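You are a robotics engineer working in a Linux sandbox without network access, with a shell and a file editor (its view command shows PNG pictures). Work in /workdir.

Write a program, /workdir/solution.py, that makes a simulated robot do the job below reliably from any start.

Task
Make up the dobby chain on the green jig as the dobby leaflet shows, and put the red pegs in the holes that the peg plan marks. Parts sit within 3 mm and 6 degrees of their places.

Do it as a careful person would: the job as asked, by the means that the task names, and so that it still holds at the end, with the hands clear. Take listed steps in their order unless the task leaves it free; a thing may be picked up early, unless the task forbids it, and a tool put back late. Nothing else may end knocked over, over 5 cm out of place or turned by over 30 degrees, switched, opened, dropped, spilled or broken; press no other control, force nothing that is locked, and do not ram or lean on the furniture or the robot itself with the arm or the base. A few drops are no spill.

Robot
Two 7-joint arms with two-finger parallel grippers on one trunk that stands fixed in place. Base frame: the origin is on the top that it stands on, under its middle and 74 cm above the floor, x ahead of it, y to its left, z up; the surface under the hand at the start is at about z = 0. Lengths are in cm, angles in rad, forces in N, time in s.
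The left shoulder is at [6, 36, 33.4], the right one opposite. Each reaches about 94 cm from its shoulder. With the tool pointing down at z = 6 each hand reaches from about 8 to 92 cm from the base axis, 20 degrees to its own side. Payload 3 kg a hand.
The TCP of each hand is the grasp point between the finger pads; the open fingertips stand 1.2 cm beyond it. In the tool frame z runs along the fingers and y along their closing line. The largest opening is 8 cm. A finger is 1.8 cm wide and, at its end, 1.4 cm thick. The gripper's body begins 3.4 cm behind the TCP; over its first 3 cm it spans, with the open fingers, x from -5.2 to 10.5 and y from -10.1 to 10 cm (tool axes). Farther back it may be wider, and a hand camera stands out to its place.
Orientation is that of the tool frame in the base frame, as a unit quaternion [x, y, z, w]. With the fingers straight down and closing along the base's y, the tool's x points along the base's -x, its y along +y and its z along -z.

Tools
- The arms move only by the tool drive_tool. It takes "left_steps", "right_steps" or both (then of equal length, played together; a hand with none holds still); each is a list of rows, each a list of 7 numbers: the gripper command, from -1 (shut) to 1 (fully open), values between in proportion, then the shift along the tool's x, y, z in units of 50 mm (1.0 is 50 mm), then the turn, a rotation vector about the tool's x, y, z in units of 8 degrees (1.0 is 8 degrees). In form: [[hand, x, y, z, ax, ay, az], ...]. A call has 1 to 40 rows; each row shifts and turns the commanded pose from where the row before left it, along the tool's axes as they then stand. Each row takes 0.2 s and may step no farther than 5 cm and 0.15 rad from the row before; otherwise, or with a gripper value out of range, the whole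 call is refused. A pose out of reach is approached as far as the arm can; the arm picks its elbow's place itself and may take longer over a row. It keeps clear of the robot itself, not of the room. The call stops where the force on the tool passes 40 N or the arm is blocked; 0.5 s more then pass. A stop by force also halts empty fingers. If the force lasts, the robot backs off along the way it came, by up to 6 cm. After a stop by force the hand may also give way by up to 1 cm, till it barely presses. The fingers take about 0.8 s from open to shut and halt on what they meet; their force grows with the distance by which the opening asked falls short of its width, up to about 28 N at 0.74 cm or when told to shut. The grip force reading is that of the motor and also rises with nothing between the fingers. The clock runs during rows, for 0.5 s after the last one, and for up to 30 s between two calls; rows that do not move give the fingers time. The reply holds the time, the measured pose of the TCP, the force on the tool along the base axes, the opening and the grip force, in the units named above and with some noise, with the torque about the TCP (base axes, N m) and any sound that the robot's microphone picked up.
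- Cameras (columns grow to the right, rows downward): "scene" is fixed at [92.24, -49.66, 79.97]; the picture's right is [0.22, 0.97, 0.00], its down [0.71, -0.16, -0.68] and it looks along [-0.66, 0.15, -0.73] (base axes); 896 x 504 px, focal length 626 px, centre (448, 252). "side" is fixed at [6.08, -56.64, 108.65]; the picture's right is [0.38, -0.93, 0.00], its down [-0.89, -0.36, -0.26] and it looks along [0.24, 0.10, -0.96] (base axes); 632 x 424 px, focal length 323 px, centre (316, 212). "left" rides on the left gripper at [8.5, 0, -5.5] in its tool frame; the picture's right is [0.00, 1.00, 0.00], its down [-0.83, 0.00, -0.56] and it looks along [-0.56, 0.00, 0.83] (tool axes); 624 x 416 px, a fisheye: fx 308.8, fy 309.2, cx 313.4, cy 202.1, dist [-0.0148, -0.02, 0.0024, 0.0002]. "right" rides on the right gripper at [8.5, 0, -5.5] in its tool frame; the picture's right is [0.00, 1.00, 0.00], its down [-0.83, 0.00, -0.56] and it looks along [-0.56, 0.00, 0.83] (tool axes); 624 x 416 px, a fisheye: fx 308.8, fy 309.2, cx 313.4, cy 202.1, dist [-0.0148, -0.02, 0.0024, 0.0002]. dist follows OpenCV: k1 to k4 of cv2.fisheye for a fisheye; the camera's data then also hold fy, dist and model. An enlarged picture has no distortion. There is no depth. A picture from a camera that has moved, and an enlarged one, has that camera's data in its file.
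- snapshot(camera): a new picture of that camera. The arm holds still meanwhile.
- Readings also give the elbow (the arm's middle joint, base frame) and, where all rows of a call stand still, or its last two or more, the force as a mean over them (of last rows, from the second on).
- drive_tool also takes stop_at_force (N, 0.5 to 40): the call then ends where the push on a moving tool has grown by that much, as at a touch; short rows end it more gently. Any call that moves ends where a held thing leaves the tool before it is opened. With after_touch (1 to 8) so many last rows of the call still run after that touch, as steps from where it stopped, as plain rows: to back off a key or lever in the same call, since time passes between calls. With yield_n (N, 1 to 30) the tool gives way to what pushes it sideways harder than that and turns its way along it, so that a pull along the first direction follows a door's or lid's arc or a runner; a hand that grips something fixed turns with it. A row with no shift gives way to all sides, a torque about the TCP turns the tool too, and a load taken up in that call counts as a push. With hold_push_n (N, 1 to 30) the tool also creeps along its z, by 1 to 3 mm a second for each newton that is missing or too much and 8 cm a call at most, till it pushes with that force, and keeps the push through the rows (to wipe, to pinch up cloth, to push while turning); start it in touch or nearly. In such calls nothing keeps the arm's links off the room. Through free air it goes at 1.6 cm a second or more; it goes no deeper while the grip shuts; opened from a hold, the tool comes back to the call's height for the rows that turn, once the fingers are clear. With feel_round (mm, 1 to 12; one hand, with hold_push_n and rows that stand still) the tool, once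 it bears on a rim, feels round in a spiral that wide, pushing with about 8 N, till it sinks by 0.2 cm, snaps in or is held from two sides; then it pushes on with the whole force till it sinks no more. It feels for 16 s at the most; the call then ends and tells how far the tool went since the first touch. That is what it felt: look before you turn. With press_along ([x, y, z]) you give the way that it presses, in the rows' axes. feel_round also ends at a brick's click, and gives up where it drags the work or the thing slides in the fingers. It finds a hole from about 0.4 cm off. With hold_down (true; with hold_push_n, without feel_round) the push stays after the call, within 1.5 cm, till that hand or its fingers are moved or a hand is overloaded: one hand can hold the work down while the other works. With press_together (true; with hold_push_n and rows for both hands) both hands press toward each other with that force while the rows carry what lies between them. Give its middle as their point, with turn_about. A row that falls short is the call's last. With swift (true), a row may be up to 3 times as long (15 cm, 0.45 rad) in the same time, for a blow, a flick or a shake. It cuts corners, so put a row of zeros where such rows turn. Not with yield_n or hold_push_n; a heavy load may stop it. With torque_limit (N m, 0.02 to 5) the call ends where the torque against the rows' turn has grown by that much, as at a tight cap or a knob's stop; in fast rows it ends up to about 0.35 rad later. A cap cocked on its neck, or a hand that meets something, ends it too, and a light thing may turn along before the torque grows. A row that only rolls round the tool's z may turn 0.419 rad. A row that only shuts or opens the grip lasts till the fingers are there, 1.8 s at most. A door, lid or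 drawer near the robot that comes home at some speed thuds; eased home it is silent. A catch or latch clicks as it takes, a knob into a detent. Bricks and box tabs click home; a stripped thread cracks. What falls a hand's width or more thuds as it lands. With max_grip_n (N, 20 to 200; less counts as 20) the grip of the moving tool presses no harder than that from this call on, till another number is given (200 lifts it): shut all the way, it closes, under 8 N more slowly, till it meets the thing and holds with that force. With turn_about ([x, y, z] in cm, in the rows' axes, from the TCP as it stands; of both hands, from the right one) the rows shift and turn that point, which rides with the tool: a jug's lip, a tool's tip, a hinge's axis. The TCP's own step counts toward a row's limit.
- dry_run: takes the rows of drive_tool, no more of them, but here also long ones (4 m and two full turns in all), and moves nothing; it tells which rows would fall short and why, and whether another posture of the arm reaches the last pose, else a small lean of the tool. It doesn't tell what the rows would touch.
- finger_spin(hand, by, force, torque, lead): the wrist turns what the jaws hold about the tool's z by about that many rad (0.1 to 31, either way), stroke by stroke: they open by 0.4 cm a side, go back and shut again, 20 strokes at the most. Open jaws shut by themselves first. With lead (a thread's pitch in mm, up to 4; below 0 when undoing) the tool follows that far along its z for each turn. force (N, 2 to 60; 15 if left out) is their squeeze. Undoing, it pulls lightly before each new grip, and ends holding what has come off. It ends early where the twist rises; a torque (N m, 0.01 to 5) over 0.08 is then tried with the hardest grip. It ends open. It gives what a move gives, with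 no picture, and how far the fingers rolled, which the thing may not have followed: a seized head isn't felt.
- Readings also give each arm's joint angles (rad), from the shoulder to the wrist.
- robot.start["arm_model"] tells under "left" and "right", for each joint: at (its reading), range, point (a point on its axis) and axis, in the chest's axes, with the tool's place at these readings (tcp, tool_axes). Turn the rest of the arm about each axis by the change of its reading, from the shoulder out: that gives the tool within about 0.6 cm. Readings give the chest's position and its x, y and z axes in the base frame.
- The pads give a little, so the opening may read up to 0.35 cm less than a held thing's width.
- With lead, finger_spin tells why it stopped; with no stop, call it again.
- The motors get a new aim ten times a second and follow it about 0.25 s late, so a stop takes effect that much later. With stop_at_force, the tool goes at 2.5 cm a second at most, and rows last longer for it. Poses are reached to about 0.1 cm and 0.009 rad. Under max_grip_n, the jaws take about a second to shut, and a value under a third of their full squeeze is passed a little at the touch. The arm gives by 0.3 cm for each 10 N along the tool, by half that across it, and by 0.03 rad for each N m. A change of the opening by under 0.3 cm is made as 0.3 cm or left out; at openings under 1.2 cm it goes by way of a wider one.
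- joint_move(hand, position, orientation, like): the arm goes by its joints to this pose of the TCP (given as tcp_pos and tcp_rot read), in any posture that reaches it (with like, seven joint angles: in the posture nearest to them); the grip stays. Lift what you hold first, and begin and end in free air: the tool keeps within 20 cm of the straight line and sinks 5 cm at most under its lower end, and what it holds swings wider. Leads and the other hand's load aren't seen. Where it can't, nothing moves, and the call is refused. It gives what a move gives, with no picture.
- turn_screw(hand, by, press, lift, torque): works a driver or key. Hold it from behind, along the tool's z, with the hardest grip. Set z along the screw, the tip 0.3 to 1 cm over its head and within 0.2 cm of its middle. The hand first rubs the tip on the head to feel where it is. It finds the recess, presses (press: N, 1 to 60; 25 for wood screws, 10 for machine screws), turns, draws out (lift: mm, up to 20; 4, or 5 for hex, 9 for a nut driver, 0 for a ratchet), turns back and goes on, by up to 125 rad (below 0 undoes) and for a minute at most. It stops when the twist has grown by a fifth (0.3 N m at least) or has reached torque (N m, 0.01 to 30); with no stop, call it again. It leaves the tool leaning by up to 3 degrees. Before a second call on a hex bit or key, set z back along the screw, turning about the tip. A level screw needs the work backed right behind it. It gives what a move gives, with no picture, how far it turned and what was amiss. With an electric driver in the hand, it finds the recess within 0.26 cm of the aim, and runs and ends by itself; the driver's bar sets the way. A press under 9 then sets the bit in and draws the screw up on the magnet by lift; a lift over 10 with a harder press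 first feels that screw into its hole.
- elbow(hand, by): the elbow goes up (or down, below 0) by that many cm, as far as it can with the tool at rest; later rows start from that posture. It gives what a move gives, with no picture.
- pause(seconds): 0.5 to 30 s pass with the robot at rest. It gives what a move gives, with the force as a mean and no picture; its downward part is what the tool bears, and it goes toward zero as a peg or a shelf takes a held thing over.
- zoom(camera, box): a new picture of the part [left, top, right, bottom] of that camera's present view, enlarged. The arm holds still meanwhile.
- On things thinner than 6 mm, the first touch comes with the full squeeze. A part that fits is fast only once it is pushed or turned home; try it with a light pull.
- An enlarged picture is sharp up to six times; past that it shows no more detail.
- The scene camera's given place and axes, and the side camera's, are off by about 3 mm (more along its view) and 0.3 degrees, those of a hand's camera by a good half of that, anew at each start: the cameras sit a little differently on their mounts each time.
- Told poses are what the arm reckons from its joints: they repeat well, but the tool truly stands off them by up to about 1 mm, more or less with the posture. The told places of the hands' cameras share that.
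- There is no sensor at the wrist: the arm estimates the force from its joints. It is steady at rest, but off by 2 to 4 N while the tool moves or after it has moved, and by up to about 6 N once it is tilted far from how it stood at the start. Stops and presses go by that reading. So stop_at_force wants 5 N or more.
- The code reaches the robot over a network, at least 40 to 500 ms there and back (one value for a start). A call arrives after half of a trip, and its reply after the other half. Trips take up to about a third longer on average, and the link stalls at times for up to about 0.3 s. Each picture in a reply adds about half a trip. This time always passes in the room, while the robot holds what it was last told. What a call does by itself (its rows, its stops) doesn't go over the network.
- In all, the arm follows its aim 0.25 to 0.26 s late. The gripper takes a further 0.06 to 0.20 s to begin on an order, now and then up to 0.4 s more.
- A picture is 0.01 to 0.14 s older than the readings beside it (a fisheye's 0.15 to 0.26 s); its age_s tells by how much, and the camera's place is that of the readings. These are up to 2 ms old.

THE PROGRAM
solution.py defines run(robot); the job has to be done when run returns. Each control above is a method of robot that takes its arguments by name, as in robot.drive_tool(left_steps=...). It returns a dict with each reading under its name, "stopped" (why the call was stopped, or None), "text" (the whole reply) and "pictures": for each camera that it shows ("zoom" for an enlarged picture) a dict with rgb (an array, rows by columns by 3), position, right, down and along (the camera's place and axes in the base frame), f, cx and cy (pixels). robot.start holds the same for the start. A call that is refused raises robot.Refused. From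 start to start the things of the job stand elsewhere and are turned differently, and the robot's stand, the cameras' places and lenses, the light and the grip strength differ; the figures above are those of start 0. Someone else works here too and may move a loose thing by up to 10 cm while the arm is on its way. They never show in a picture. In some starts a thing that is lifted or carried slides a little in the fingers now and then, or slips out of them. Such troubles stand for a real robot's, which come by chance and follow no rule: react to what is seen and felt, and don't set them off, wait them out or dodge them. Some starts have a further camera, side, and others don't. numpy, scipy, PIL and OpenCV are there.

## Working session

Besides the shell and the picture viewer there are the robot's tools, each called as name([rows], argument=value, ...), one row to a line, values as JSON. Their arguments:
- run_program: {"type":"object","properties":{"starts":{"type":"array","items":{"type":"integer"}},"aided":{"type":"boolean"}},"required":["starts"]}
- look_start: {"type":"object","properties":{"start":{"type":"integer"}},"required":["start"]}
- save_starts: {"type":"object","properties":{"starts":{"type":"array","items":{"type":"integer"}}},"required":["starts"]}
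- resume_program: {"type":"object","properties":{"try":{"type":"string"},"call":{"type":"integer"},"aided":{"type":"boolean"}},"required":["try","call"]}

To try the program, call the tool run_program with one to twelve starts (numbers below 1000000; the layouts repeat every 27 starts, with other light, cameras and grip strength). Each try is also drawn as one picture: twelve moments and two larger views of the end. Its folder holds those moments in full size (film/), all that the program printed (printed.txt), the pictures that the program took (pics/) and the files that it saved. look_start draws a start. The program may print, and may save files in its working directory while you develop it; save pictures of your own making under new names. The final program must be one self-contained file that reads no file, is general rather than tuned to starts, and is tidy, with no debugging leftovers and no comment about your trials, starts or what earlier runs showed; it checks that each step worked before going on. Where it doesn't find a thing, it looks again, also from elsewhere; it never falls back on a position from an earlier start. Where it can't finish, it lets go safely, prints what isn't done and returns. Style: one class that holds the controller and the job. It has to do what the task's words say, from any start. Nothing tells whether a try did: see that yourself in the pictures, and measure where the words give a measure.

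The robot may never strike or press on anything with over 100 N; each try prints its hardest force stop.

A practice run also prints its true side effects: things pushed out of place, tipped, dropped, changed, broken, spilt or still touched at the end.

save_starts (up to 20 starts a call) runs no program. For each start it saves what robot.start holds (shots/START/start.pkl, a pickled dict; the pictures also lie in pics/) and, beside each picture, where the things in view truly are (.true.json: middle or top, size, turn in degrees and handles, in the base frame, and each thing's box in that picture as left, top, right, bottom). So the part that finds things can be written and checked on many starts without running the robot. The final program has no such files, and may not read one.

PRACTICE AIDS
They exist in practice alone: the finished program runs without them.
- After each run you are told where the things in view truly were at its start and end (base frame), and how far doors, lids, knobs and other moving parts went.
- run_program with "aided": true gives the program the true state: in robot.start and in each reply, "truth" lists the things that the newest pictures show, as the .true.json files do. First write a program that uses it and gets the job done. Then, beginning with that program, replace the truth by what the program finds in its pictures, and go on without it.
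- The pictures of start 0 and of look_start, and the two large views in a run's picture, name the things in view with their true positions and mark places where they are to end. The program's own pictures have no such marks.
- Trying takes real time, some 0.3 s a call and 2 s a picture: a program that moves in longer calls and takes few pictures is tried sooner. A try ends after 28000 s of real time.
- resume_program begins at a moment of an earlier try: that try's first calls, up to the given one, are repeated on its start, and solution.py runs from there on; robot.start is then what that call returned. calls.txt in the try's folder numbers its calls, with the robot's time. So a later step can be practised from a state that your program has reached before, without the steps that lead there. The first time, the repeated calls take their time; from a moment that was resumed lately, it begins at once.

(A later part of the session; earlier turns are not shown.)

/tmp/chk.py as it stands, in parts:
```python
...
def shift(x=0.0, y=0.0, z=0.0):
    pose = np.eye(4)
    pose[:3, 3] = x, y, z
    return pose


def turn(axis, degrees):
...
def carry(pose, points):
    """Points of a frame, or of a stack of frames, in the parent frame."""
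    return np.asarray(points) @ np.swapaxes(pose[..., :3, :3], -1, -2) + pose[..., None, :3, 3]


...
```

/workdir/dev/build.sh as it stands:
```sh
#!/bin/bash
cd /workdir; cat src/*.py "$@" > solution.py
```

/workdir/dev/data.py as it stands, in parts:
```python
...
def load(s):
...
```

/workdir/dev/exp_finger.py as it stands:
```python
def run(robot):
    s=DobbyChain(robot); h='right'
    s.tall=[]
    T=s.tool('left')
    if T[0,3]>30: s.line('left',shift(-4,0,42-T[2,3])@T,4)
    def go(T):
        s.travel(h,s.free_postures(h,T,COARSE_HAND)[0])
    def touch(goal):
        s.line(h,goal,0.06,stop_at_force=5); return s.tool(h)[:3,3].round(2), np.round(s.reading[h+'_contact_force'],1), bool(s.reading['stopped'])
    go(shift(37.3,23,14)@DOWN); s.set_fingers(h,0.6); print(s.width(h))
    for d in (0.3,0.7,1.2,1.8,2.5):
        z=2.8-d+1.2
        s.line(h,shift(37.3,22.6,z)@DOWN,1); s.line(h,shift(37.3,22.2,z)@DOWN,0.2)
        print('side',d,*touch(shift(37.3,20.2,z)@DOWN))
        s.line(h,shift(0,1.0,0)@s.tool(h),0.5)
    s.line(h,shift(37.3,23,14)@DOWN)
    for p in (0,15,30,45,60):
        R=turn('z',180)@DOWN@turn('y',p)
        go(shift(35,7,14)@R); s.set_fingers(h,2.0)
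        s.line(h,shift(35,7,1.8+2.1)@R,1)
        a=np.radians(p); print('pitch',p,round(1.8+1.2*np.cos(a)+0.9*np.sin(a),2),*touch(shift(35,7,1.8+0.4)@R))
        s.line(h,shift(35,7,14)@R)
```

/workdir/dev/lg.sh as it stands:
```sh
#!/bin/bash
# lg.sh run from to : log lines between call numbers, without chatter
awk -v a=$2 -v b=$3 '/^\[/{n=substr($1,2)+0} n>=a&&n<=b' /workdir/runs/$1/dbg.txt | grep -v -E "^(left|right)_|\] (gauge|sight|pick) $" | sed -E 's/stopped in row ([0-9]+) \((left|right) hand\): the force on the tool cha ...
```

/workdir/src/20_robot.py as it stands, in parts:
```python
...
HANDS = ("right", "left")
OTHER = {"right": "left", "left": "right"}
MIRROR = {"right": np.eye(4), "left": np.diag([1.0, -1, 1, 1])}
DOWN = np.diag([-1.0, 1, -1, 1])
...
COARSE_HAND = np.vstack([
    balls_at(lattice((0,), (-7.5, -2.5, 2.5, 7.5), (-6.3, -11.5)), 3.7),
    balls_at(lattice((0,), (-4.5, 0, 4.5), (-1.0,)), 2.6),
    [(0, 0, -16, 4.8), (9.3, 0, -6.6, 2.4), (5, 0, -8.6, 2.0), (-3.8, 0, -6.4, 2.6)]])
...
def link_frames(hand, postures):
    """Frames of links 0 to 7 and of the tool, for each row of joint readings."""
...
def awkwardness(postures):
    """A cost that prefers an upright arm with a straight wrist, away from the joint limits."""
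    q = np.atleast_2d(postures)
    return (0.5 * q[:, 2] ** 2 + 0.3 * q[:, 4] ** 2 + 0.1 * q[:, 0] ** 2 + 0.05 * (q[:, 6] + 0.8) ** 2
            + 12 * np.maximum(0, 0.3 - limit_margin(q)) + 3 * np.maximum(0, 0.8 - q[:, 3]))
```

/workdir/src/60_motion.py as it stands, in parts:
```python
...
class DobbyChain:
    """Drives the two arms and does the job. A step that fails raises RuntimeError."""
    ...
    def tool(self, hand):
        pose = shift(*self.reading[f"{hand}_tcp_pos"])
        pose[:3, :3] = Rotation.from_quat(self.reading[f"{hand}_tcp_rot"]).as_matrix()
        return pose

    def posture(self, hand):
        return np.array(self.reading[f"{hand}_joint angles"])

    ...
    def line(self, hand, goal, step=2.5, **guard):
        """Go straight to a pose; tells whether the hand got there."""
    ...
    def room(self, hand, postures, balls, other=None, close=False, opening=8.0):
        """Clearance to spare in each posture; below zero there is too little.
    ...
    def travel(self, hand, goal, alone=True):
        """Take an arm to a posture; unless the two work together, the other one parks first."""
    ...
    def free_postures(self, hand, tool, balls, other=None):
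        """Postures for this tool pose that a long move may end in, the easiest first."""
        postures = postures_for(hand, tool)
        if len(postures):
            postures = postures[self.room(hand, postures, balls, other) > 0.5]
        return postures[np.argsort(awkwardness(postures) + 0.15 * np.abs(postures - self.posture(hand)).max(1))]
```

```bash
cd /workdir; cat runs/019_start14/dbg.txt | head -30 | cut -c1-330; for s in 0 2 3 9 12 4; do echo == $s; grep '!! refused' runs/019_start$s/dbg.txt | awk '!s[$5 $6 $7 $8 $9 $10 $11 $12 $13 $14 $15 $16 $17 $18 $19 $20 $21 $22]++' | head -4 | cut -c1-330; grep -c '!! refused' runs/019_start$s/dbg.txt; done
```

```text
[1]     drive right 2  [ 41.56 -51.76  42.01] w 8.01 F [ 0.5 -0.3  0.6] t 1.0 
[2]     drive left 4  [51.14 -1.86 42.03] w 8.01 F [ 1.6  0.5 -0.9] t 2.4 
[2] calibrate left
[3]     joint right 0  [  9.02 -79.21  36.92] w 8.01 F [1.  0.1 0.6] t 5.1 
[4]     joint left 0  [29.87  0.01 26.68] w 8.01 F [ 2.7 -0.9 -0.8] t 6.7 
[5]     joint left 0  [29.93 -0.01 26.69] w 8.01 F [ 2.8 -0.8 -1. ] t 8.1 
[6]     joint left 0  [29.93 -0.01 26.69] w 8.01 F [ 2.8 -0.8 -1. ] t 9.4 
[7]     joint left 0  [29.93 -0.01 26.69] w 8.01 F [ 2.8 -0.9 -1. ] t 10.8 
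[7] !! calibrate the left arm did not get where it was sent
[7] calibrate left
[8]     joint left 0  [29.93 -0.01 26.69] w 8.01 F [ 2.8 -0.9 -1. ] t 12.2 
[9]     joint left 0  [29.93 -0.01 26.69] w 8.01 F [ 2.8 -0.9 -0.9] t 13.6 
[10]     joint left 0  [29.93 -0.01 26.69] w 8.01 F [ 2.8 -0.8 -1. ] t 15.0 
[11]     joint left 0  [29.93 -0.01 26.69] w 8.01 F [ 2.8 -0.8 -1. ] t 16.4 
[11] !! calibrate the left arm did not get where it was sent
[11] calibrate left
[12]     joint left 0  [29.93 -0.01 26.69] w 8.01 F [ 2.7 -0.9 -1. ] t 17.8 
[13]     joint left 0  [29.93 -0.01 26.69] w 8.01 F [ 2.8 -0.9 -1. ] t 19.2 
[14]     joint left 0  [29.93 -0.01 26.69] w 8.01 F [ 2.8 -0.8 -1. ] t 20.6 
[15]     joint left 0  [29.93 -0.01 26.69] w 8.01 F [ 2.8 -0.8 -0.9] t 21.9 
[15] !! calibrate the left arm did not get where it was sent
[15] calibrate left
[16]     joint left 0  [29.93 -0.01 26.69] w 8.01 F [ 2.7 -0.8 -1. ] t 23.4 
[17]     joint left 0  [29.93 -0.01 26.69] w 8.01 F [ 2.8 -0.8 -1. ] t 24.7 
[18]     joint left 0  [29.93 -0.01 26.69] w 8.01 F [ 2.8 -0.9 -1. ] t 26.1 
[19]     joint left 0  [29.93 -0.01 26.69] w 8.01 F [ 2.7 -0.8 -1. ] t 27.5 
[19] !! calibrate the left arm did not get where it was sent
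[19] calibrate left
[20]     joint left 0  [29.93 -0.01 26.69] w 8.01 F [ 2.8 -0.9 -1. ] t 28.9 
[21]     joint left 0  [29.93 -0.01 26.69] w 8.01 F [ 2.8 -0.9 -0.9] t 30.3 
== 0
[685] !! refused joint_move it found no way there; nothing moved [-0.49  0.09  1.02  2.61  2.49 -0.24 -2.  ] [-0.11 -0.47  0.59  2.82  1.51  1.03 -1.07]
[686] !! refused joint_move it found no way there; nothing moved [-0.46 -0.01  1.06  2.52  2.53 -0.1  -1.91] [-0.11 -0.47  0.59  2.82  1.51  1.03 -1.07]
[687] !! refused joint_move it found no way there; nothing moved [-0.42  0.08  1.09  2.38  2.43 -0.32 -1.84] [-0.11 -0.47  0.59  2.82  1.51  1.03 -1.07]
[688] !! refused joint_move it found no way there; nothing moved [-0.49  0.13  1.06  2.45  2.7  -0.38 -2.14] [-0.11 -0.47  0.59  2.82  1.51  1.03 -1.07]
34
== 2
[82] !! refused joint_move it found no way there; nothing moved [ 0.82  0.92  0.56  1.37 -0.03  0.87  1.11] [0.99 0.95 0.24 1.2  0.48 1.   1.4 ]
[86] !! refused joint_move it found no way there; nothing moved [ 0.82  0.92  0.56  1.37 -0.03  0.87  1.11] [0.85 0.87 0.34 1.24 0.22 0.91 1.34]
[414] !! refused joint_move it found no way there; nothing moved [ 0.37 -0.67  0.31  2.62 -0.4  -0.12  0.15] [ 0.32  0.66  1.18  2.35 -0.96  0.76  0.02]
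5
== 3
[477] !! refused joint_move it found no way there; nothing moved [ 0.14 -0.26  0.34  2.86  0.75 -0.18  0.8 ] [-1.09  0.07  1.35  2.59  2.43 -0.13  0.99]
[479] !! refused joint_move it found no way there; nothing moved [ 1.04  0.12 -0.    2.6  -0.07  0.4   1.11] [-0.56 -0.12  1.78  2.78  1.8  -0.24  1.24]
[481] !! refused joint_move it found no way there; nothing moved [ 0.99  0.02 -0.07  2.53  0.03  0.29  1.11] [-0.56 -0.12  1.78  2.78  1.8  -0.24  1.24]
[482] !! refused joint_move it found no way there; nothing moved [-0.05  0.24  1.21  2.24  0.89  0.25  0.78] [-0.56 -0.12  1.78  2.78  1.8  -0.24  1.24]
32
== 9
[805] !! refused joint_move it found no way there; nothing moved [-0.07  0.13  0.34  2.41 -1.34 -0.25 -0.37] [-0.21  0.18 -0.46  2.59 -2.63 -0.41 -0.16]
[894] !! refused joint_move it found no way there; nothing moved [-1.26 -0.03  1.3   2.63  2.52 -0.13 -2.61] [-0.12 -0.47  0.57  2.84  1.57  1.05 -1.1 ]
[895] !! refused joint_move it found no way there; nothing moved [-1.22 -0.    1.27  2.66  2.65 -0.41 -2.9 ] [-0.12 -0.47  0.57  2.84  1.57  1.05 -1.1 ]
[896] !! refused joint_move it found no way there; nothing moved [-1.33  0.02  1.36  2.63  2.57 -0.3  -2.64] [-0.12 -0.47  0.57  2.84  1.57  1.05 -1.1 ]
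64
== 12
[761] !! refused joint_move it found no way there; nothing moved [ 0.75  0.08 -0.02  2.66 -0.04  0.37  0.77] [ 0.71  0.1  -1.19  2.49 -2.71 -0.31 -1.72]
[763] !! refused joint_move it found no way there; nothing moved [ 0.73  0.07 -0.09  2.64 -0.17  0.29  0.61] [ 0.71  0.1  -1.19  2.49 -2.71 -0.31 -1.72]
[764] !! refused joint_move it found no way there; nothing moved [ 0.75  0.03 -0.12  2.65 -0.24  0.29  0.51] [ 0.71  0.1  -1.19  2.49 -2.71 -0.31 -1.72]
[766] !! refused joint_move it found no way there; nothing moved [ 0.95  0.24 -0.34  2.03 -1.1   0.11 -0.91] [ 0.81 -0.04 -0.78  2.11 -2.13 -0.43 -1.48]
26
== 4
[238] !! refused joint_move it found no way there; nothing moved [-0.49 -0.03  0.14  2.7   1.12  0.22 -1.37] [-1.15 -0.01  0.09  2.63  2.08 -0.21 -2.98]
[239] !! refused joint_move it found no way there; nothing moved [-0.64 -0.06  0.16  2.69  1.36  0.09 -1.77] [-1.15 -0.01  0.09  2.63  2.08 -0.21 -2.98]
[240] !! refused joint_move it found no way there; nothing moved [-0.52 -0.06  0.13  2.69  1.22  0.18 -1.51] [-1.15 -0.01  0.09  2.63  2.08 -0.21 -2.98]
[241] !! refused joint_move it found no way there; nothing moved [-0.56 -0.07  0.18  2.68  1.17  0.26 -1.4 ] [-1.15 -0.01  0.09  2.63  2.08 -0.21 -2.98]
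47
```

```bash
cd /workdir && ls runs/019_start14; sed -n 3,7p runs/019_start14/calls.txt | cut -c1-600; grep -n "joint_move\|like" dev/k*.py dev/exp_finger.py | head -5
```

```text
calls.txt
dbg.txt
film
film.png
pics
printed.txt
solution.py
views.pkl
3 5.1 s joint_move
4 6.7 s joint_move
5 8.1 s joint_move
6 9.4 s joint_move
7 10.8 s joint_move
dev/kin.py:27:    c,s=np.cos(a),np.sin(a);o=np.zeros_like(c)
dev/kin.py:66:        b.st=b.r.joint_move(hand=h,position=list(map(float,p)),orientation=Rot.from_matrix(R).as_quat().tolist(),like=q.tolist())
```

```bash
cd /workdir && cat > dev/exp_jm.py <<'E'

import re, pickle, time
def run(robot):
    s=DobbyChain(robot); out=[]; rng=np.random.default_rng(int(abs(robot.start['left_tcp_pos'][0])*100))
    for h in HANDS:
        T=s.tool(h)
        if T[0,3]>30: s.line(h,shift(-4,0,42-T[2,3])@T,4)
    inner=DobbyChain.call
    def call(self,control,**a):
        if control!='joint_move': return inner(self,control,**a)
        h=a['hand']; d=dict(h=h,like=np.array(a['like']),start=self.posture(h),other=self.posture(OTHER[h]),t0=self.reading['time'],pos=a['position'],ori=a['orientation']); out.append(d)
        try: r=inner(self,control,**a)
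        except robot.Refused as e:
            d['refused']=str(e); raise
        d.update(got=self.posture(h),tool=self.tool(h),text=r['text'][:300],t=r['time']); return r
    DobbyChain.call=call
    for h in HANDS:
        n=0
        while n<40:
            p=carry(MIRROR[h],[(rng.uniform(12,45),rng.uniform(-50,15),rng.uniform(22,32))])[0]
            R=turn('z',rng.uniform(0,360))@turn('y',rng.uniform(0,45))@turn('z',rng.uniform(0,360))@DOWN
            q=s.free_postures(h,shift(*p)@R,COARSE_HAND)
            if not len(q): continue
            q=q[0 if rng.random()<.6 else rng.integers(len(q))]
            if awkwardness(q)[0]>4: continue
            n+=1
            try: s.travel(h,q)
            except RuntimeError as e: pass
    pickle.dump(out,open('jm.pkl','wb')); print(len(out))
E
dev/build.sh dev/exp_jm.py
```

```text
(no output)
```

run_program(starts=[14,2], aided=true)

```text
start 14: the program ran to its end; ended at 406 s after 156 calls; force stops 0; side effects: none; picture: runs/020_start14/film.png
truly, at the start (base frame, cm): dobby lag middle [37.2, 14.9, 0.9], turned -4.0 degrees; dobby lag middle [22.2, 21.5, 0.9], turned -175.0 degrees; dobby lag middle [34.8, 27.6, 0.9], turned 0.0 degrees; dobby lag middle [33.9, 32.8, 0.9], turned 1.0 degrees; brass link middle [25.9, -46.8, 1.1], turned 89.0 degrees; brass link middle [20.6, -8.7, 1.1], turned 30.0 degrees; brass link middle [9.5, -21.1, 1.1], turned -169.0 degrees; brass link middle [51.9, -38.2, 1.1], turned -180.0 degrees; brass link middle [40.8, -45.4, 1.1], turned 42.0 degrees; brass link middle [46.7, -9.1, 1.1], turned -44.0 degrees; dobby peg middle [46.6, -50.3, 1.8], turned -137.0 degrees; dobby peg middle [28.7, -43.3, 1.8], turned 17.0 degrees; dobby peg middle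 [44.0, -2.9, 1.8], turned 160.0 degrees; dobby peg middle [50.7, -23.0, 1.8], turned -67.0 degrees; dobby peg middle [20.8, -15.0, 1.8], turned 42.0 degrees; dobby peg middle [42.1, -17.3, 1.8], turned -90.0 degrees
truly, at the end (base frame, cm): dobby lag middle [37.2, 14.9, 0.9], turned -4.0 degrees; dobby lag middle [22.2, 21.5, 0.9], turned -175.0 degrees; dobby lag middle [34.8, 27.6, 0.9], turned 0.0 degrees; dobby lag middle [33.9, 32.8, 0.9], turned 1.0 degrees; brass link middle [25.9, -46.8, 1.1], turned 89.0 degrees; brass link middle [20.6, -8.7, 1.1], turned 30.0 degrees; brass link middle [9.5, -21.1, 1.1], turned -169.0 degrees; brass link middle [51.9, -38.2, 1.1], turned -180.0 degrees; brass link middle [40.8, -45.4, 1.1], turned 42.0 degrees; brass link middle [46.7, -9.1, 1.1], turned -44.0 degrees; dobby peg middle [46.6, -50.3, 1.8], turned -137.0 degrees; dobby peg middle [28.7, -43.3, 1.8], turned 17.0 degrees; dobby peg middle [44.0, -2.9, 1.8], turned 160.0 degrees; dobby peg middle [50.7, -23.0, 1.8], turned -67.0 degrees; dobby peg middle [20.8, -15.0, 1.8], turned 42.0 degrees; dobby peg middle [42.1, -17.3, 1.8], turned -90.0 degrees
154

start 2: the program ran to its end; ended at 426 s after 152 calls; force stops 0; side effects: none; picture: runs/020_start2/film.png
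truly, at the start (base frame, cm): dobby lag middle [34.3, 24.9, 0.9], turned 0.0 degrees; dobby lag middle [33.3, 29.9, 0.9], turned 0.0 degrees; dobby lag middle [35.8, 34.6, 0.9], turned -2.0 degrees; dobby lag middle [22.6, 43.3, 0.9], turned -171.0 degrees; brass link middle [36.8, -42.0, 1.1], turned 138.0 degrees; brass link middle [49.7, -19.1, 1.1], turned 1.0 degrees; brass link middle [31.1, -34.7, 1.1], turned 148.0 degrees; brass link middle [6.7, -13.2, 1.1], turned -36.0 degrees; brass link middle [26.0, -39.8, 1.1], turned -21.0 degrees; brass link middle [43.5, -7.4, 1.1], turned 65.0 degrees; dobby peg middle [12.1, -23.0, 1.8], turned 84.0 degrees; dobby peg middle [9.8, 2.4, 1.8], turned 73.0 degrees; dobby peg middle [21.4, 13.1, 1.8], turned -164.0 degrees; dobby peg middle [25.2, -34.2, 1.8], turned 26.0 degrees; dobby peg middle [20.5, -8.6, 1.8], turned 140.0 degrees; dobby peg middle [48.6, 1.0, 1.8], turned -43.0 degrees
truly, at the end (base frame, cm): dobby lag middle [34.3, 24.9, 0.9], turned 0.0 degrees; dobby lag middle [33.3, 29.9, 0.9], turned 0.0 degrees; dobby lag middle [35.8, 34.6, 0.9], turned -2.0 degrees; dobby lag middle [22.6, 43.3, 0.9], turned -171.0 degrees; brass link middle [36.8, -42.0, 1.1], turned 138.0 degrees; brass link middle [49.7, -19.1, 1.1], turned 1.0 degrees; brass link middle [31.1, -34.7, 1.1], turned 148.0 degrees; brass link middle [6.7, -13.2, 1.1], turned -36.0 degrees; brass link middle [26.0, -39.8, 1.1], turned -21.0 degrees; brass link middle [43.5, -7.4, 1.1], turned 65.0 degrees; dobby peg middle [12.1, -23.0, 1.8], turned 84.0 degrees; dobby peg middle [9.8, 2.4, 1.8], turned 73.0 degrees; dobby peg middle [21.4, 13.1, 1.8], turned -164.0 degrees; dobby peg middle [25.2, -34.2, 1.8], turned 26.0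 degrees; dobby peg middle [20.5, -8.6, 1.8], turned 140.0 degrees; dobby peg middle [48.6, 1.0, 1.8], turned -43.0 degrees
150
```

```bash
cd /workdir && cat > dev/j1.py <<'E'
exec(open('/workdir/dev/d3.py').read())
J=[Record(**d) for r in ('14','2') for d in pickle.load(open(f'runs/020_start{r}/jm.pkl','rb'))]
ok=[j for j in J if hasattr(j,'got')]; e=np.array([np.abs(j.got-j.like).max() for j in ok])
print(len(J),len(ok),np.percentile(e,[10,50,75,90,95,100]).round(3)); print(ok[0].text)
for j,x in zip(ok,e):
    if x>0.12: print(j.h[0],'like',j.like.round(2),'diff',(j.got-j.like).round(2),'start-like',(j.start-j.like).round(1),f"t{j.t-j.t0:.1f}")
for j in J:
    if hasattr(j,'refused'): print('REF',j.h[0],j.start.round(2),j.like.round(2))
E
python3 dev/j1.py | cut -c1-200 | head -70
```

```text
304 303 [0.01 0.03 0.05 0.08 0.09 0.78]
time: 5.0
left_tcp_pos: [53.28, 56.05, 40.3]
left_tcp_rot: [0.001, 1.0, 0.007, 0.008]
left_contact_force: [-0.8, -0.4, -0.1]
left_wrist_torque: [0.14, -0.13, -0.04]
left_width: 8.01
left_grasp_force: 0.1
left_joint angles: [-0.379, -0.157, -0.017, 2.068, -0.01, 1.21, -0.396]
left_elbow: [8.9, 37.3, 
l like [-1.64  0.77  1.8   0.79 -0.54  2.54 -0.71] diff [ 0.08 -0.37 -0.78  0.05  0.48 -0.1  -0.36] start-like [ 0.6 -0.8 -0.8  1.   0.6 -0.6  1.2] t2.9
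l like [-1.52  0.15  2.46  2.45 -0.43  0.74 -2.68] diff [ 0.13  0.02 -0.13 -0.   -0.03  0.01  0.02] start-like [ 0.2 -0.2 -0.6 -0.7  0.4  0.9  1. ] t2.0
l like [-2.39 -1.08  0.54  2.14  2.21  1.41 -0.74] diff [ 0.24  0.12 -0.04 -0.02 -0.13 -0.17 -0.1 ] start-like [ 1.7  0.4 -0.3  0.2 -1.1 -0.2 -0.9] t3.1
l like [ 0.4  -0.48  0.32  2.84  2.56 -0.13 -1.42] diff [ 0.01 -0.01  0.03  0.03 -0.12  0.01  0.16] start-like [-0.7  0.7  1.1 -0.7 -1.5  0.5  1. ] t2.6
r like [0.21 0.05 0.77 2.28 0.32 0.97 0.06] diff [ 0.13 -0.   -0.13 -0.    0.01  0.01 -0.  ] start-like [ 0.9 -0.5 -0.9  0.5 -0.7 -0.2 -1.4] t2.7
r like [ 0.86 -0.42 -0.08  2.79  2.59 -0.17 -1.37] diff [ 0.01 -0.01  0.04  0.02 -0.13 -0.    0.18] start-like [-0.1  0.1  0.1 -0.2 -1.4  0.7  0.2] t2.5
l like [ 2.13  0.04 -1.37  2.22  0.52  0.44  0.67] diff [-0.15 -0.02  0.16  0.   -0.04 -0.    0.03] start-like [-0.9 -1.2  1.1  0.8 -0.7  0.8  1.2] t2.7
l like [ 0.66 -0.05  0.23  2.35 -0.    0.94 -0.97] diff [-0.14 -0.    0.14  0.    0.    0.    0.  ] start-like [-0.9 -0.2  0.  -0.1  0.1  0.7  1.7] t3.1
REF r [-0.57 -0.6   0.46  2.72  0.25  1.04  1.75] [ 0.32 -1.09 -0.32  2.49 -0.29  0.7  -0.22]
```

```bash
cd /workdir && cat > dev/exp_jm.py <<'E'

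def run(robot):
    np.set_printoptions(precision=2,suppress=True,linewidth=200)
    s=DobbyChain(robot); f=open('log.txt','w')
    for h in HANDS:
        T=s.tool(h)
        if T[0,3]>30: s.line(h,shift(-4,0,42-T[2,3])@T,4)
    h='right'
    def go(q):
        T=link_frames(h,q)[0,8]
        try: s.call('joint_move',hand=h,position=T[:3,3].tolist(),orientation=Rotation.from_matrix(T[:3,:3]).as_quat().tolist(),like=list(map(float,q)))
        except robot.Refused: return 'R'
        return f"{np.abs(s.posture(h)-q).max():.2f}"
    home=np.array([0.2,-0.4,0,2.2,0,1.0,-0.8])
    for q5 in (0,1.4,2.5):
        for q7 in (-2.4,-0.8,0.8):
            s.travel(h,home)
            print(q5,q7,[go(np.array([0.2,-0.4,0,2.2,q5,q6,q7])) for q6 in (0.5,0.2,0.05,-0.1,-0.25,-0.4,0.3,-0.3,0.5)],file=f,flush=True)
    pairs=[([-0.11,-0.47,0.59,2.82,1.51,1.03,-1.07],[-0.49,0.09,1.02,2.61,2.49,-0.24,-2.]),
           ([0.71,0.1,-1.19,2.49,-2.71,-0.31,-1.72],[0.75,0.08,-0.02,2.66,-0.04,0.37,0.77]),
           ([-0.56,-0.12,1.78,2.78,1.8,-0.24,1.24],[0.99,0.02,-0.07,2.53,0.03,0.29,1.11]),
           ([-1.15,-0.01,0.09,2.63,2.08,-0.21,-2.98],[-0.49,-0.03,0.14,2.7,1.12,0.22,-1.37]),
           ([-0.57,-0.6,0.46,2.72,0.25,1.04,1.75],[0.32,-1.09,-0.32,2.49,-0.29,0.7,-0.22])]
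    for a,b in pairs:
        a,b=np.array(a),np.array(b)
        try: s.travel(h,a)
        except RuntimeError as e: print(e,file=f); continue
        r=go(b); print(a,b,r,file=f)
        if r=='R':
            P=np.linspace(a,b,9)
            print('    ',[go(q) for q in P[1:]],link_frames(h,P)[:,8,2,3],s.room(h,P,COARSE_HAND),file=f,flush=True)
E
dev/build.sh dev/exp_jm.py
```

```text
(no output)
```

run_program(starts=[2], aided=true)

```text
start 2: the program ran to its end; ended at 208 s after 118 calls; force stops 0; side effects: none; picture: runs/021_start2/film.png
truly, at the start (base frame, cm): dobby lag middle [34.3, 24.9, 0.9], turned 0.0 degrees; dobby lag middle [33.3, 29.9, 0.9], turned 0.0 degrees; dobby lag middle [35.8, 34.6, 0.9], turned -2.0 degrees; dobby lag middle [22.6, 43.3, 0.9], turned -171.0 degrees; brass link middle [36.8, -42.0, 1.1], turned 138.0 degrees; brass link middle [49.7, -19.1, 1.1], turned 1.0 degrees; brass link middle [31.1, -34.7, 1.1], turned 148.0 degrees; brass link middle [6.7, -13.2, 1.1], turned -36.0 degrees; brass link middle [26.0, -39.8, 1.1], turned -21.0 degrees; brass link middle [43.5, -7.4, 1.1], turned 65.0 degrees; dobby peg middle [12.1, -23.0, 1.8], turned 84.0 degrees; dobby peg middle [9.8, 2.4, 1.8], turned 73.0 degrees; dobby peg middle [21.4, 13.1, 1.8], turned -164.0 degrees; dobby peg middle [25.2, -34.2, 1.8], turned 26.0 degrees; dobby peg middle [20.5, -8.6, 1.8], turned 140.0 degrees; dobby peg middle [48.6, 1.0, 1.8], turned -43.0 degrees
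truly, at the end (base frame, cm): dobby lag middle [34.3, 24.9, 0.9], turned 0.0 degrees; dobby lag middle [33.3, 29.9, 0.9], turned 0.0 degrees; dobby lag middle [35.8, 34.6, 0.9], turned -2.0 degrees; dobby lag middle [22.6, 43.3, 0.9], turned -171.0 degrees; brass link middle [36.8, -42.0, 1.1], turned 138.0 degrees; brass link middle [49.7, -19.1, 1.1], turned 1.0 degrees; brass link middle [31.1, -34.7, 1.1], turned 148.0 degrees; brass link middle [6.7, -13.2, 1.1], turned -36.0 degrees; brass link middle [26.0, -39.8, 1.1], turned -21.0 degrees; brass link middle [43.5, -7.4, 1.1], turned 65.0 degrees; dobby peg middle [12.1, -23.0, 1.8], turned 84.0 degrees; dobby peg middle [9.8, 2.4, 1.8], turned 73.0 degrees; dobby peg middle [21.4, 13.1, 1.8], turned -164.0 degrees; dobby peg middle [25.2, -34.2, 1.8], turned 26.0 degrees; dobby peg middle [20.5, -8.6, 1.8], turned 140.0 degrees; dobby peg middle [48.6, 1.0, 1.8], turned -43.0 degrees
```

```bash
cd /workdir && cat runs/021_start2/log.txt
```

```text
0 -2.4 ['0.04', '0.06', '0.08', '0.10', '0.10', '0.11', '0.03', '0.08', '0.03']
0 -0.8 ['0.02', '0.01', '0.02', '0.01', '0.01', '0.01', '0.01', '0.03', '0.03']
0 0.8 ['0.03', '0.04', '0.05', '0.06', '0.06', '0.02', '0.01', '0.01', '0.02']
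1.4 -2.4 ['0.02', '0.01', '0.02', '0.02', '0.05', '0.06', '0.01', '0.07', '0.02']
1.4 -0.8 ['0.02', '0.03', '0.02', '0.03', '0.01', '0.04', '0.03', '0.07', '0.03']
1.4 0.8 ['0.01', '0.01', '0.03', '0.02', '0.01', '0.03', '0.01', '0.03', '0.01']
2.5 -2.4 ['0.05', '0.09', '0.10', '0.16', '0.19', '0.09', '0.03', '0.17', '0.02']
2.5 -0.8 ['0.01', '0.04', '0.06', '0.10', '0.11', '0.01', '0.03', '0.03', '0.02']
2.5 0.8 ['0.01', '0.02', '0.03', '0.05', '0.06', '0.05', '0.01', '0.06', '0.00']
[-0.11 -0.47  0.59  2.82  1.51  1.03 -1.07] [-0.49  0.09  1.02  2.61  2.49 -0.24 -2.  ] 0.07
[ 0.71  0.1  -1.19  2.49 -2.71 -0.31 -1.72] [ 0.75  0.08 -0.02  2.66 -0.04  0.37  0.77] 0.11
[-0.56 -0.12  1.78  2.78  1.8  -0.24  1.24] [ 0.99  0.02 -0.07  2.53  0.03  0.29  1.11] 0.25
[-1.15 -0.01  0.09  2.63  2.08 -0.21 -2.98] [-0.49 -0.03  0.14  2.7   1.12  0.22 -1.37] 0.11
[-0.57 -0.6   0.46  2.72  0.25  1.04  1.75] [ 0.32 -1.09 -0.32  2.49 -0.29  0.7  -0.22] R
     ['0.00', '0.00', '0.00', '0.02', '0.02', '0.02', '0.02', '0.03'] [28.21 32.74 37.58 42.59 47.63 52.53 57.12 61.26 64.8 ] [4.31 4.71 6.04 6.59 6.26 5.03 3.67 2.41 1.7 ]
```

```bash
cd /workdir && dev/lg.sh 019_start0 680 690 260; echo; dev/lg.sh 019_start3 470 483 260; echo; dev/lg.sh 019_start12 757 765 260; echo; dev/lg.sh 019_start2 80 88 260;  dev/lg.sh 019_start2 411 416 260
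```

```text
[680] drive left 8 [30.89 -0.35 30.91] w 4.88 F [ 3.2 -2.8 -0.5] t 1250.2 
[681] joint left 0 [53. 39.48 38.06] w 4.88 F [0. 0.1 0.2] t 1252.7 
[682] joint left 0 [ 9.18 79.13 36.89] w 4.88 F [ 1.5 0. -1.4] t 1255.9 
[684] fit link q0.41 n37 moved [-0.07 0.18 -0.17] [-0.53 0.7 0.88] | err [ 0.03 -0.06 -0.04] tyaw 130.0 ttilt 55
[684] fit link q0.38 n39 moved [-0.12 0.12 -0.15] [-0.69 0.9 1.15] | err [-0.02 -0.11 -0.02] tyaw 130.0 ttilt 55
[684] gauge done 0.1s tool in part [ 0.04 -0.02 1.86] z[ 0.02 -0. -1. ] yaw-179.9
[684] insert [ 29.21 -23.39 3.4 ] right w1.15 pitch1 gap1.00 tool [ 29.25 -23.41 5.26] z[ 0.02 -0. -1. ] yaw-179.8
[685] !! refused joint_move it found no way there; nothing moved [-0.49 0.09 1.02 2.61 2.49 -0.24 -2. ] [-0.11 -0.47 0.59 2.82 1.51 1.03 -1.07]
[686] !! refused joint_move it found no way there; nothing moved [-0.46 -0.01 1.06 2.52 2.53 -0.1 -1.91] [-0.11 -0.47 0.59 2.82 1.51 1.03 -1.07]
[687] !! refused joint_move it found no way there; nothing moved [-0.42 0.08 1.09 2.38 2.43 -0.32 -1.84] [-0.11 -0.47 0.59 2.82 1.51 1.03 -1.07]
[688] !! refused joint_move it found no way there; nothing moved [-0.49 0.13 1.06 2.45 2.7 -0.38 -2.14] [-0.11 -0.47 0.59 2.82 1.51 1.03 -1.07]
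[688] !! insert the right arm did not get where it was sent
[688] rest right
[689] joint right 0 [29.6 -0.94 11.66] w 1.12 F [ 1.4 -2. 0.4] t 1262.4 
[690] drive right 5 {'stop_at_force': 8} [29.61 -0.97 6.73] w 1.12 F [ 1.7 -1.6 0.3] t 1265.2 

[470] drive right 10 {'stop_at_force': 8} [ 24.11 -34.85 2.89] w 2.41 F [ 0.3 -0.8 -0.2] t 791.3 
[471] drive right 1 [ 24.11 -34.87 2.9 ] w 1.1 F [ 0.2 -1. -0.1] t 792.3 
[472] drive right 3 [ 24.01 -34.81 6.63] w 1.1 F [-0.1 -1.8 -1.4] t 793.7 
[473] drive right 6 [ 30.09 -34.51 11.38] w 1.1 F [ 0.2 0.7 -4.4] t 795.6 
[475] fit link q0.38 n38 moved [-0.04 -0.03 -0.01] [-0.54 -1.82 0. ] | err [0.14 0.01 0.09] tyaw -106.0 ttilt 1
[475] fit link q0.42 n35 moved [-0.05 -0.03 -0.02] [-0.53 -1.78 -0. ] | err [0.12 0.01 0.08] tyaw -106.0 ttilt 1
[475] gauge done 0.1s tool in part [-0.11 -0. 1.68] z[ 0.03 0. -1. ] yaw180.0
[475] insert [28.46 2.44 3.4 ] right w1.15 pitch2 gap0.99 tool [28.35 2.44 5.08] z[ 0.03 0. -1. ] yaw180.0
[476] joint right 0 [ 44.39 -32.22 14.63] w 1.1 F [-1.7 -1.6 -1.8] t 798.6 
[477] !! refused joint_move it found no way there; nothing moved [ 0.14 -0.26 0.34 2.86 0.75 -0.18 0.8 ] [-1.09 0.07 1.35 2.59 2.43 -0.13 0.99]
[478] joint right 0 [ 31.63 -10.61 14.96] w 1.1 F [-1.5 -2.1 -0.2] t 800.7 
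[479] !! refused joint_move it found no way there; nothing moved [ 1.04 0.12 -0. 2.6 -0.07 0.4 1.11] [-0.56 -0.12 1.78 2.78 1.8 -0.24 1.24]
[480] !! refused joint_move it found no way there; nothing moved [ 1.04 0.12 -0. 2.6 -0.07 0.4 1.11] [-0.56 -0.12 1.78 2.78 1.8 -0.24 1.24]
[481] !! refused joint_move it found no way there; nothing moved [ 0.99 0.02 -0.07 2.53 0.03 0.29 1.11] [-0.56 -0.12 1.78 2.78 1.8 -0.24 1.24]
[481] !! insert the right arm did not get where it was sent
[481] rest right
[482] !! refused joint_move it found no way there; nothing moved [-0.05 0.24 1.21 2.24 0.89 0.25 0.78] [-0.56 -0.12 1.78 2.78 1.8 -0.24 1.24]
[483] !! refused joint_move it found no way there; nothing moved [0.02 0.36 1.2 2.17 0.67 0.3 0.66] [-0.56 -0.12 1.78 2.78 1.8 -0.24 1.24]

[757] drive right 4 [ 32.42 -42.14 11.33] w 1.09 F [ 2.3 -0.6 0.7] t 1155.3 
[759] fit link q0.44 n35 moved [ 0.05 -0.04 -0.06] [ 1.61 -0.49 -0.01] | err [ 0.06 -0.08 0.1 ] tyaw 163.0 ttilt 1
[759] fit link q0.45 n35 moved [ 0.05 -0.05 -0.07] [ 1.57 -0.48 -0.01] | err [ 0.06 -0.09 0.1 ] tyaw 163.0 ttilt 1
[759] gauge done 0.1s tool in part [0.08 0.05 1.63] z[-0.03 -0. -1. ] yaw-0.2
[759] insert [37.86 -7.64 3.4 ] right w1.15 pitch2 gap0.95 tool [37.78 -7.69 5.03] z[ 0.03 0. -1. ] yaw-180.0
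[760] joint right 0 [ 41.2 -49.31 16.03] w 1.09 F [-2.3 1.7 1.4] t 1157.8 
[761] !! refused joint_move it found no way there; nothing moved [ 0.75 0.08 -0.02 2.66 -0.04 0.37 0.77] [ 0.71 0.1 -1.19 2.49 -2.71 -0.31 -1.72]
[762] !! refused joint_move it found no way there; nothing moved [ 0.75 0.08 -0.02 2.66 -0.04 0.37 0.77] [ 0.71 0.1 -1.19 2.49 -2.71 -0.31 -1.72]
[763] !! refused joint_move it found no way there; nothing moved [ 0.73 0.07 -0.09 2.64 -0.17 0.29 0.61] [ 0.71 0.1 -1.19 2.49 -2.71 -0.31 -1.72]
[764] !! refused joint_move it found no way there; nothing moved [ 0.75 0.03 -0.12 2.65 -0.24 0.29 0.51] [ 0.71 0.1 -1.19 2.49 -2.71 -0.31 -1.72]
[764] !! insert the right arm did not get where it was sent
[764] rest right
[765] joint right 0 [ 59.43 -20.36 38.87] w 1.09 F [ 2.1 -1.9 1.9] t 1160.2 

[82] !! refused joint_move it found no way there; nothing moved [ 0.82 0.92 0.56 1.37 -0.03 0.87 1.11] [0.99 0.95 0.24 1.2 0.48 1. 1.4 ]
[83] !! refused joint_move it found no way there; nothing moved [ 0.82 0.92 0.56 1.37 -0.03 0.87 1.11] [0.99 0.95 0.24 1.2 0.48 1. 1.4 ]
[84] !! refused joint_move it found no way there; nothing moved [ 0.82 0.92 0.56 1.37 -0.03 0.87 1.11] [0.99 0.95 0.24 1.2 0.48 1. 1.4 ]
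[85] joint left 0 [ 37.64 -36.03 18.72] w 8.0 F [-1.4 0.3 -2. ] t 132.7 
[86] !! refused joint_move it found no way there; nothing moved [ 0.82 0.92 0.56 1.37 -0.03 0.87 1.11] [0.85 0.87 0.34 1.24 0.22 0.91 1.34]
[86] !! inspect the left arm did not get where it was sent
[86] !! survey the left arm did not get where it was sent
[86] survey 
[87] joint left 0 [38.64 5.75 24.66] w 8.0 F [-1.8 0.2 -1.4] t 135.8 
[411] drive left 4 [ 6.71 -13.3 11.39] w 1.12 F [-1.1 -0.6 -1.3] t 607.2 
[413] fit link q0.34 n37 moved [-0.03 0.06 0.07] [ 0.97 -0.7 0. ] | err [-0.11 -0.07 0.07] tyaw -36.0 ttilt 1
[413] fit link q0.32 n36 moved [-0.01 0.09 0.11] [ 1.23 -0.89 0. ] | err [-0.08 -0.04 0.1 ] tyaw -36.0 ttilt 1
[413] gauge done 0.1s tool in part [ 0. -0.05 1.61] z[-0.03 0. -1. ] yaw-0.2
[413] insert [37.85 16.59 3.4 ] left w1.15 pitch2 gap0.96 tool [37.85 16.63 5.01] z[ 0.03 -0. -1. ] yaw179.7
[414] !! refused joint_move it found no way there; nothing moved [ 0.37 -0.67 0.31 2.62 -0.4 -0.12 0.15] [ 0.32 0.66 1.18 2.35 -0.96 0.76 0.02]
[415] joint left 0 [16.09 -9.64 13.29] w 1.12 F [-2. -1.2 -0.2] t 610.1 
[416] joint left 0 [22.06 -7.28 20.09] w 1.12 F [-1.5 -0.6 0.1] t 611.6 
```

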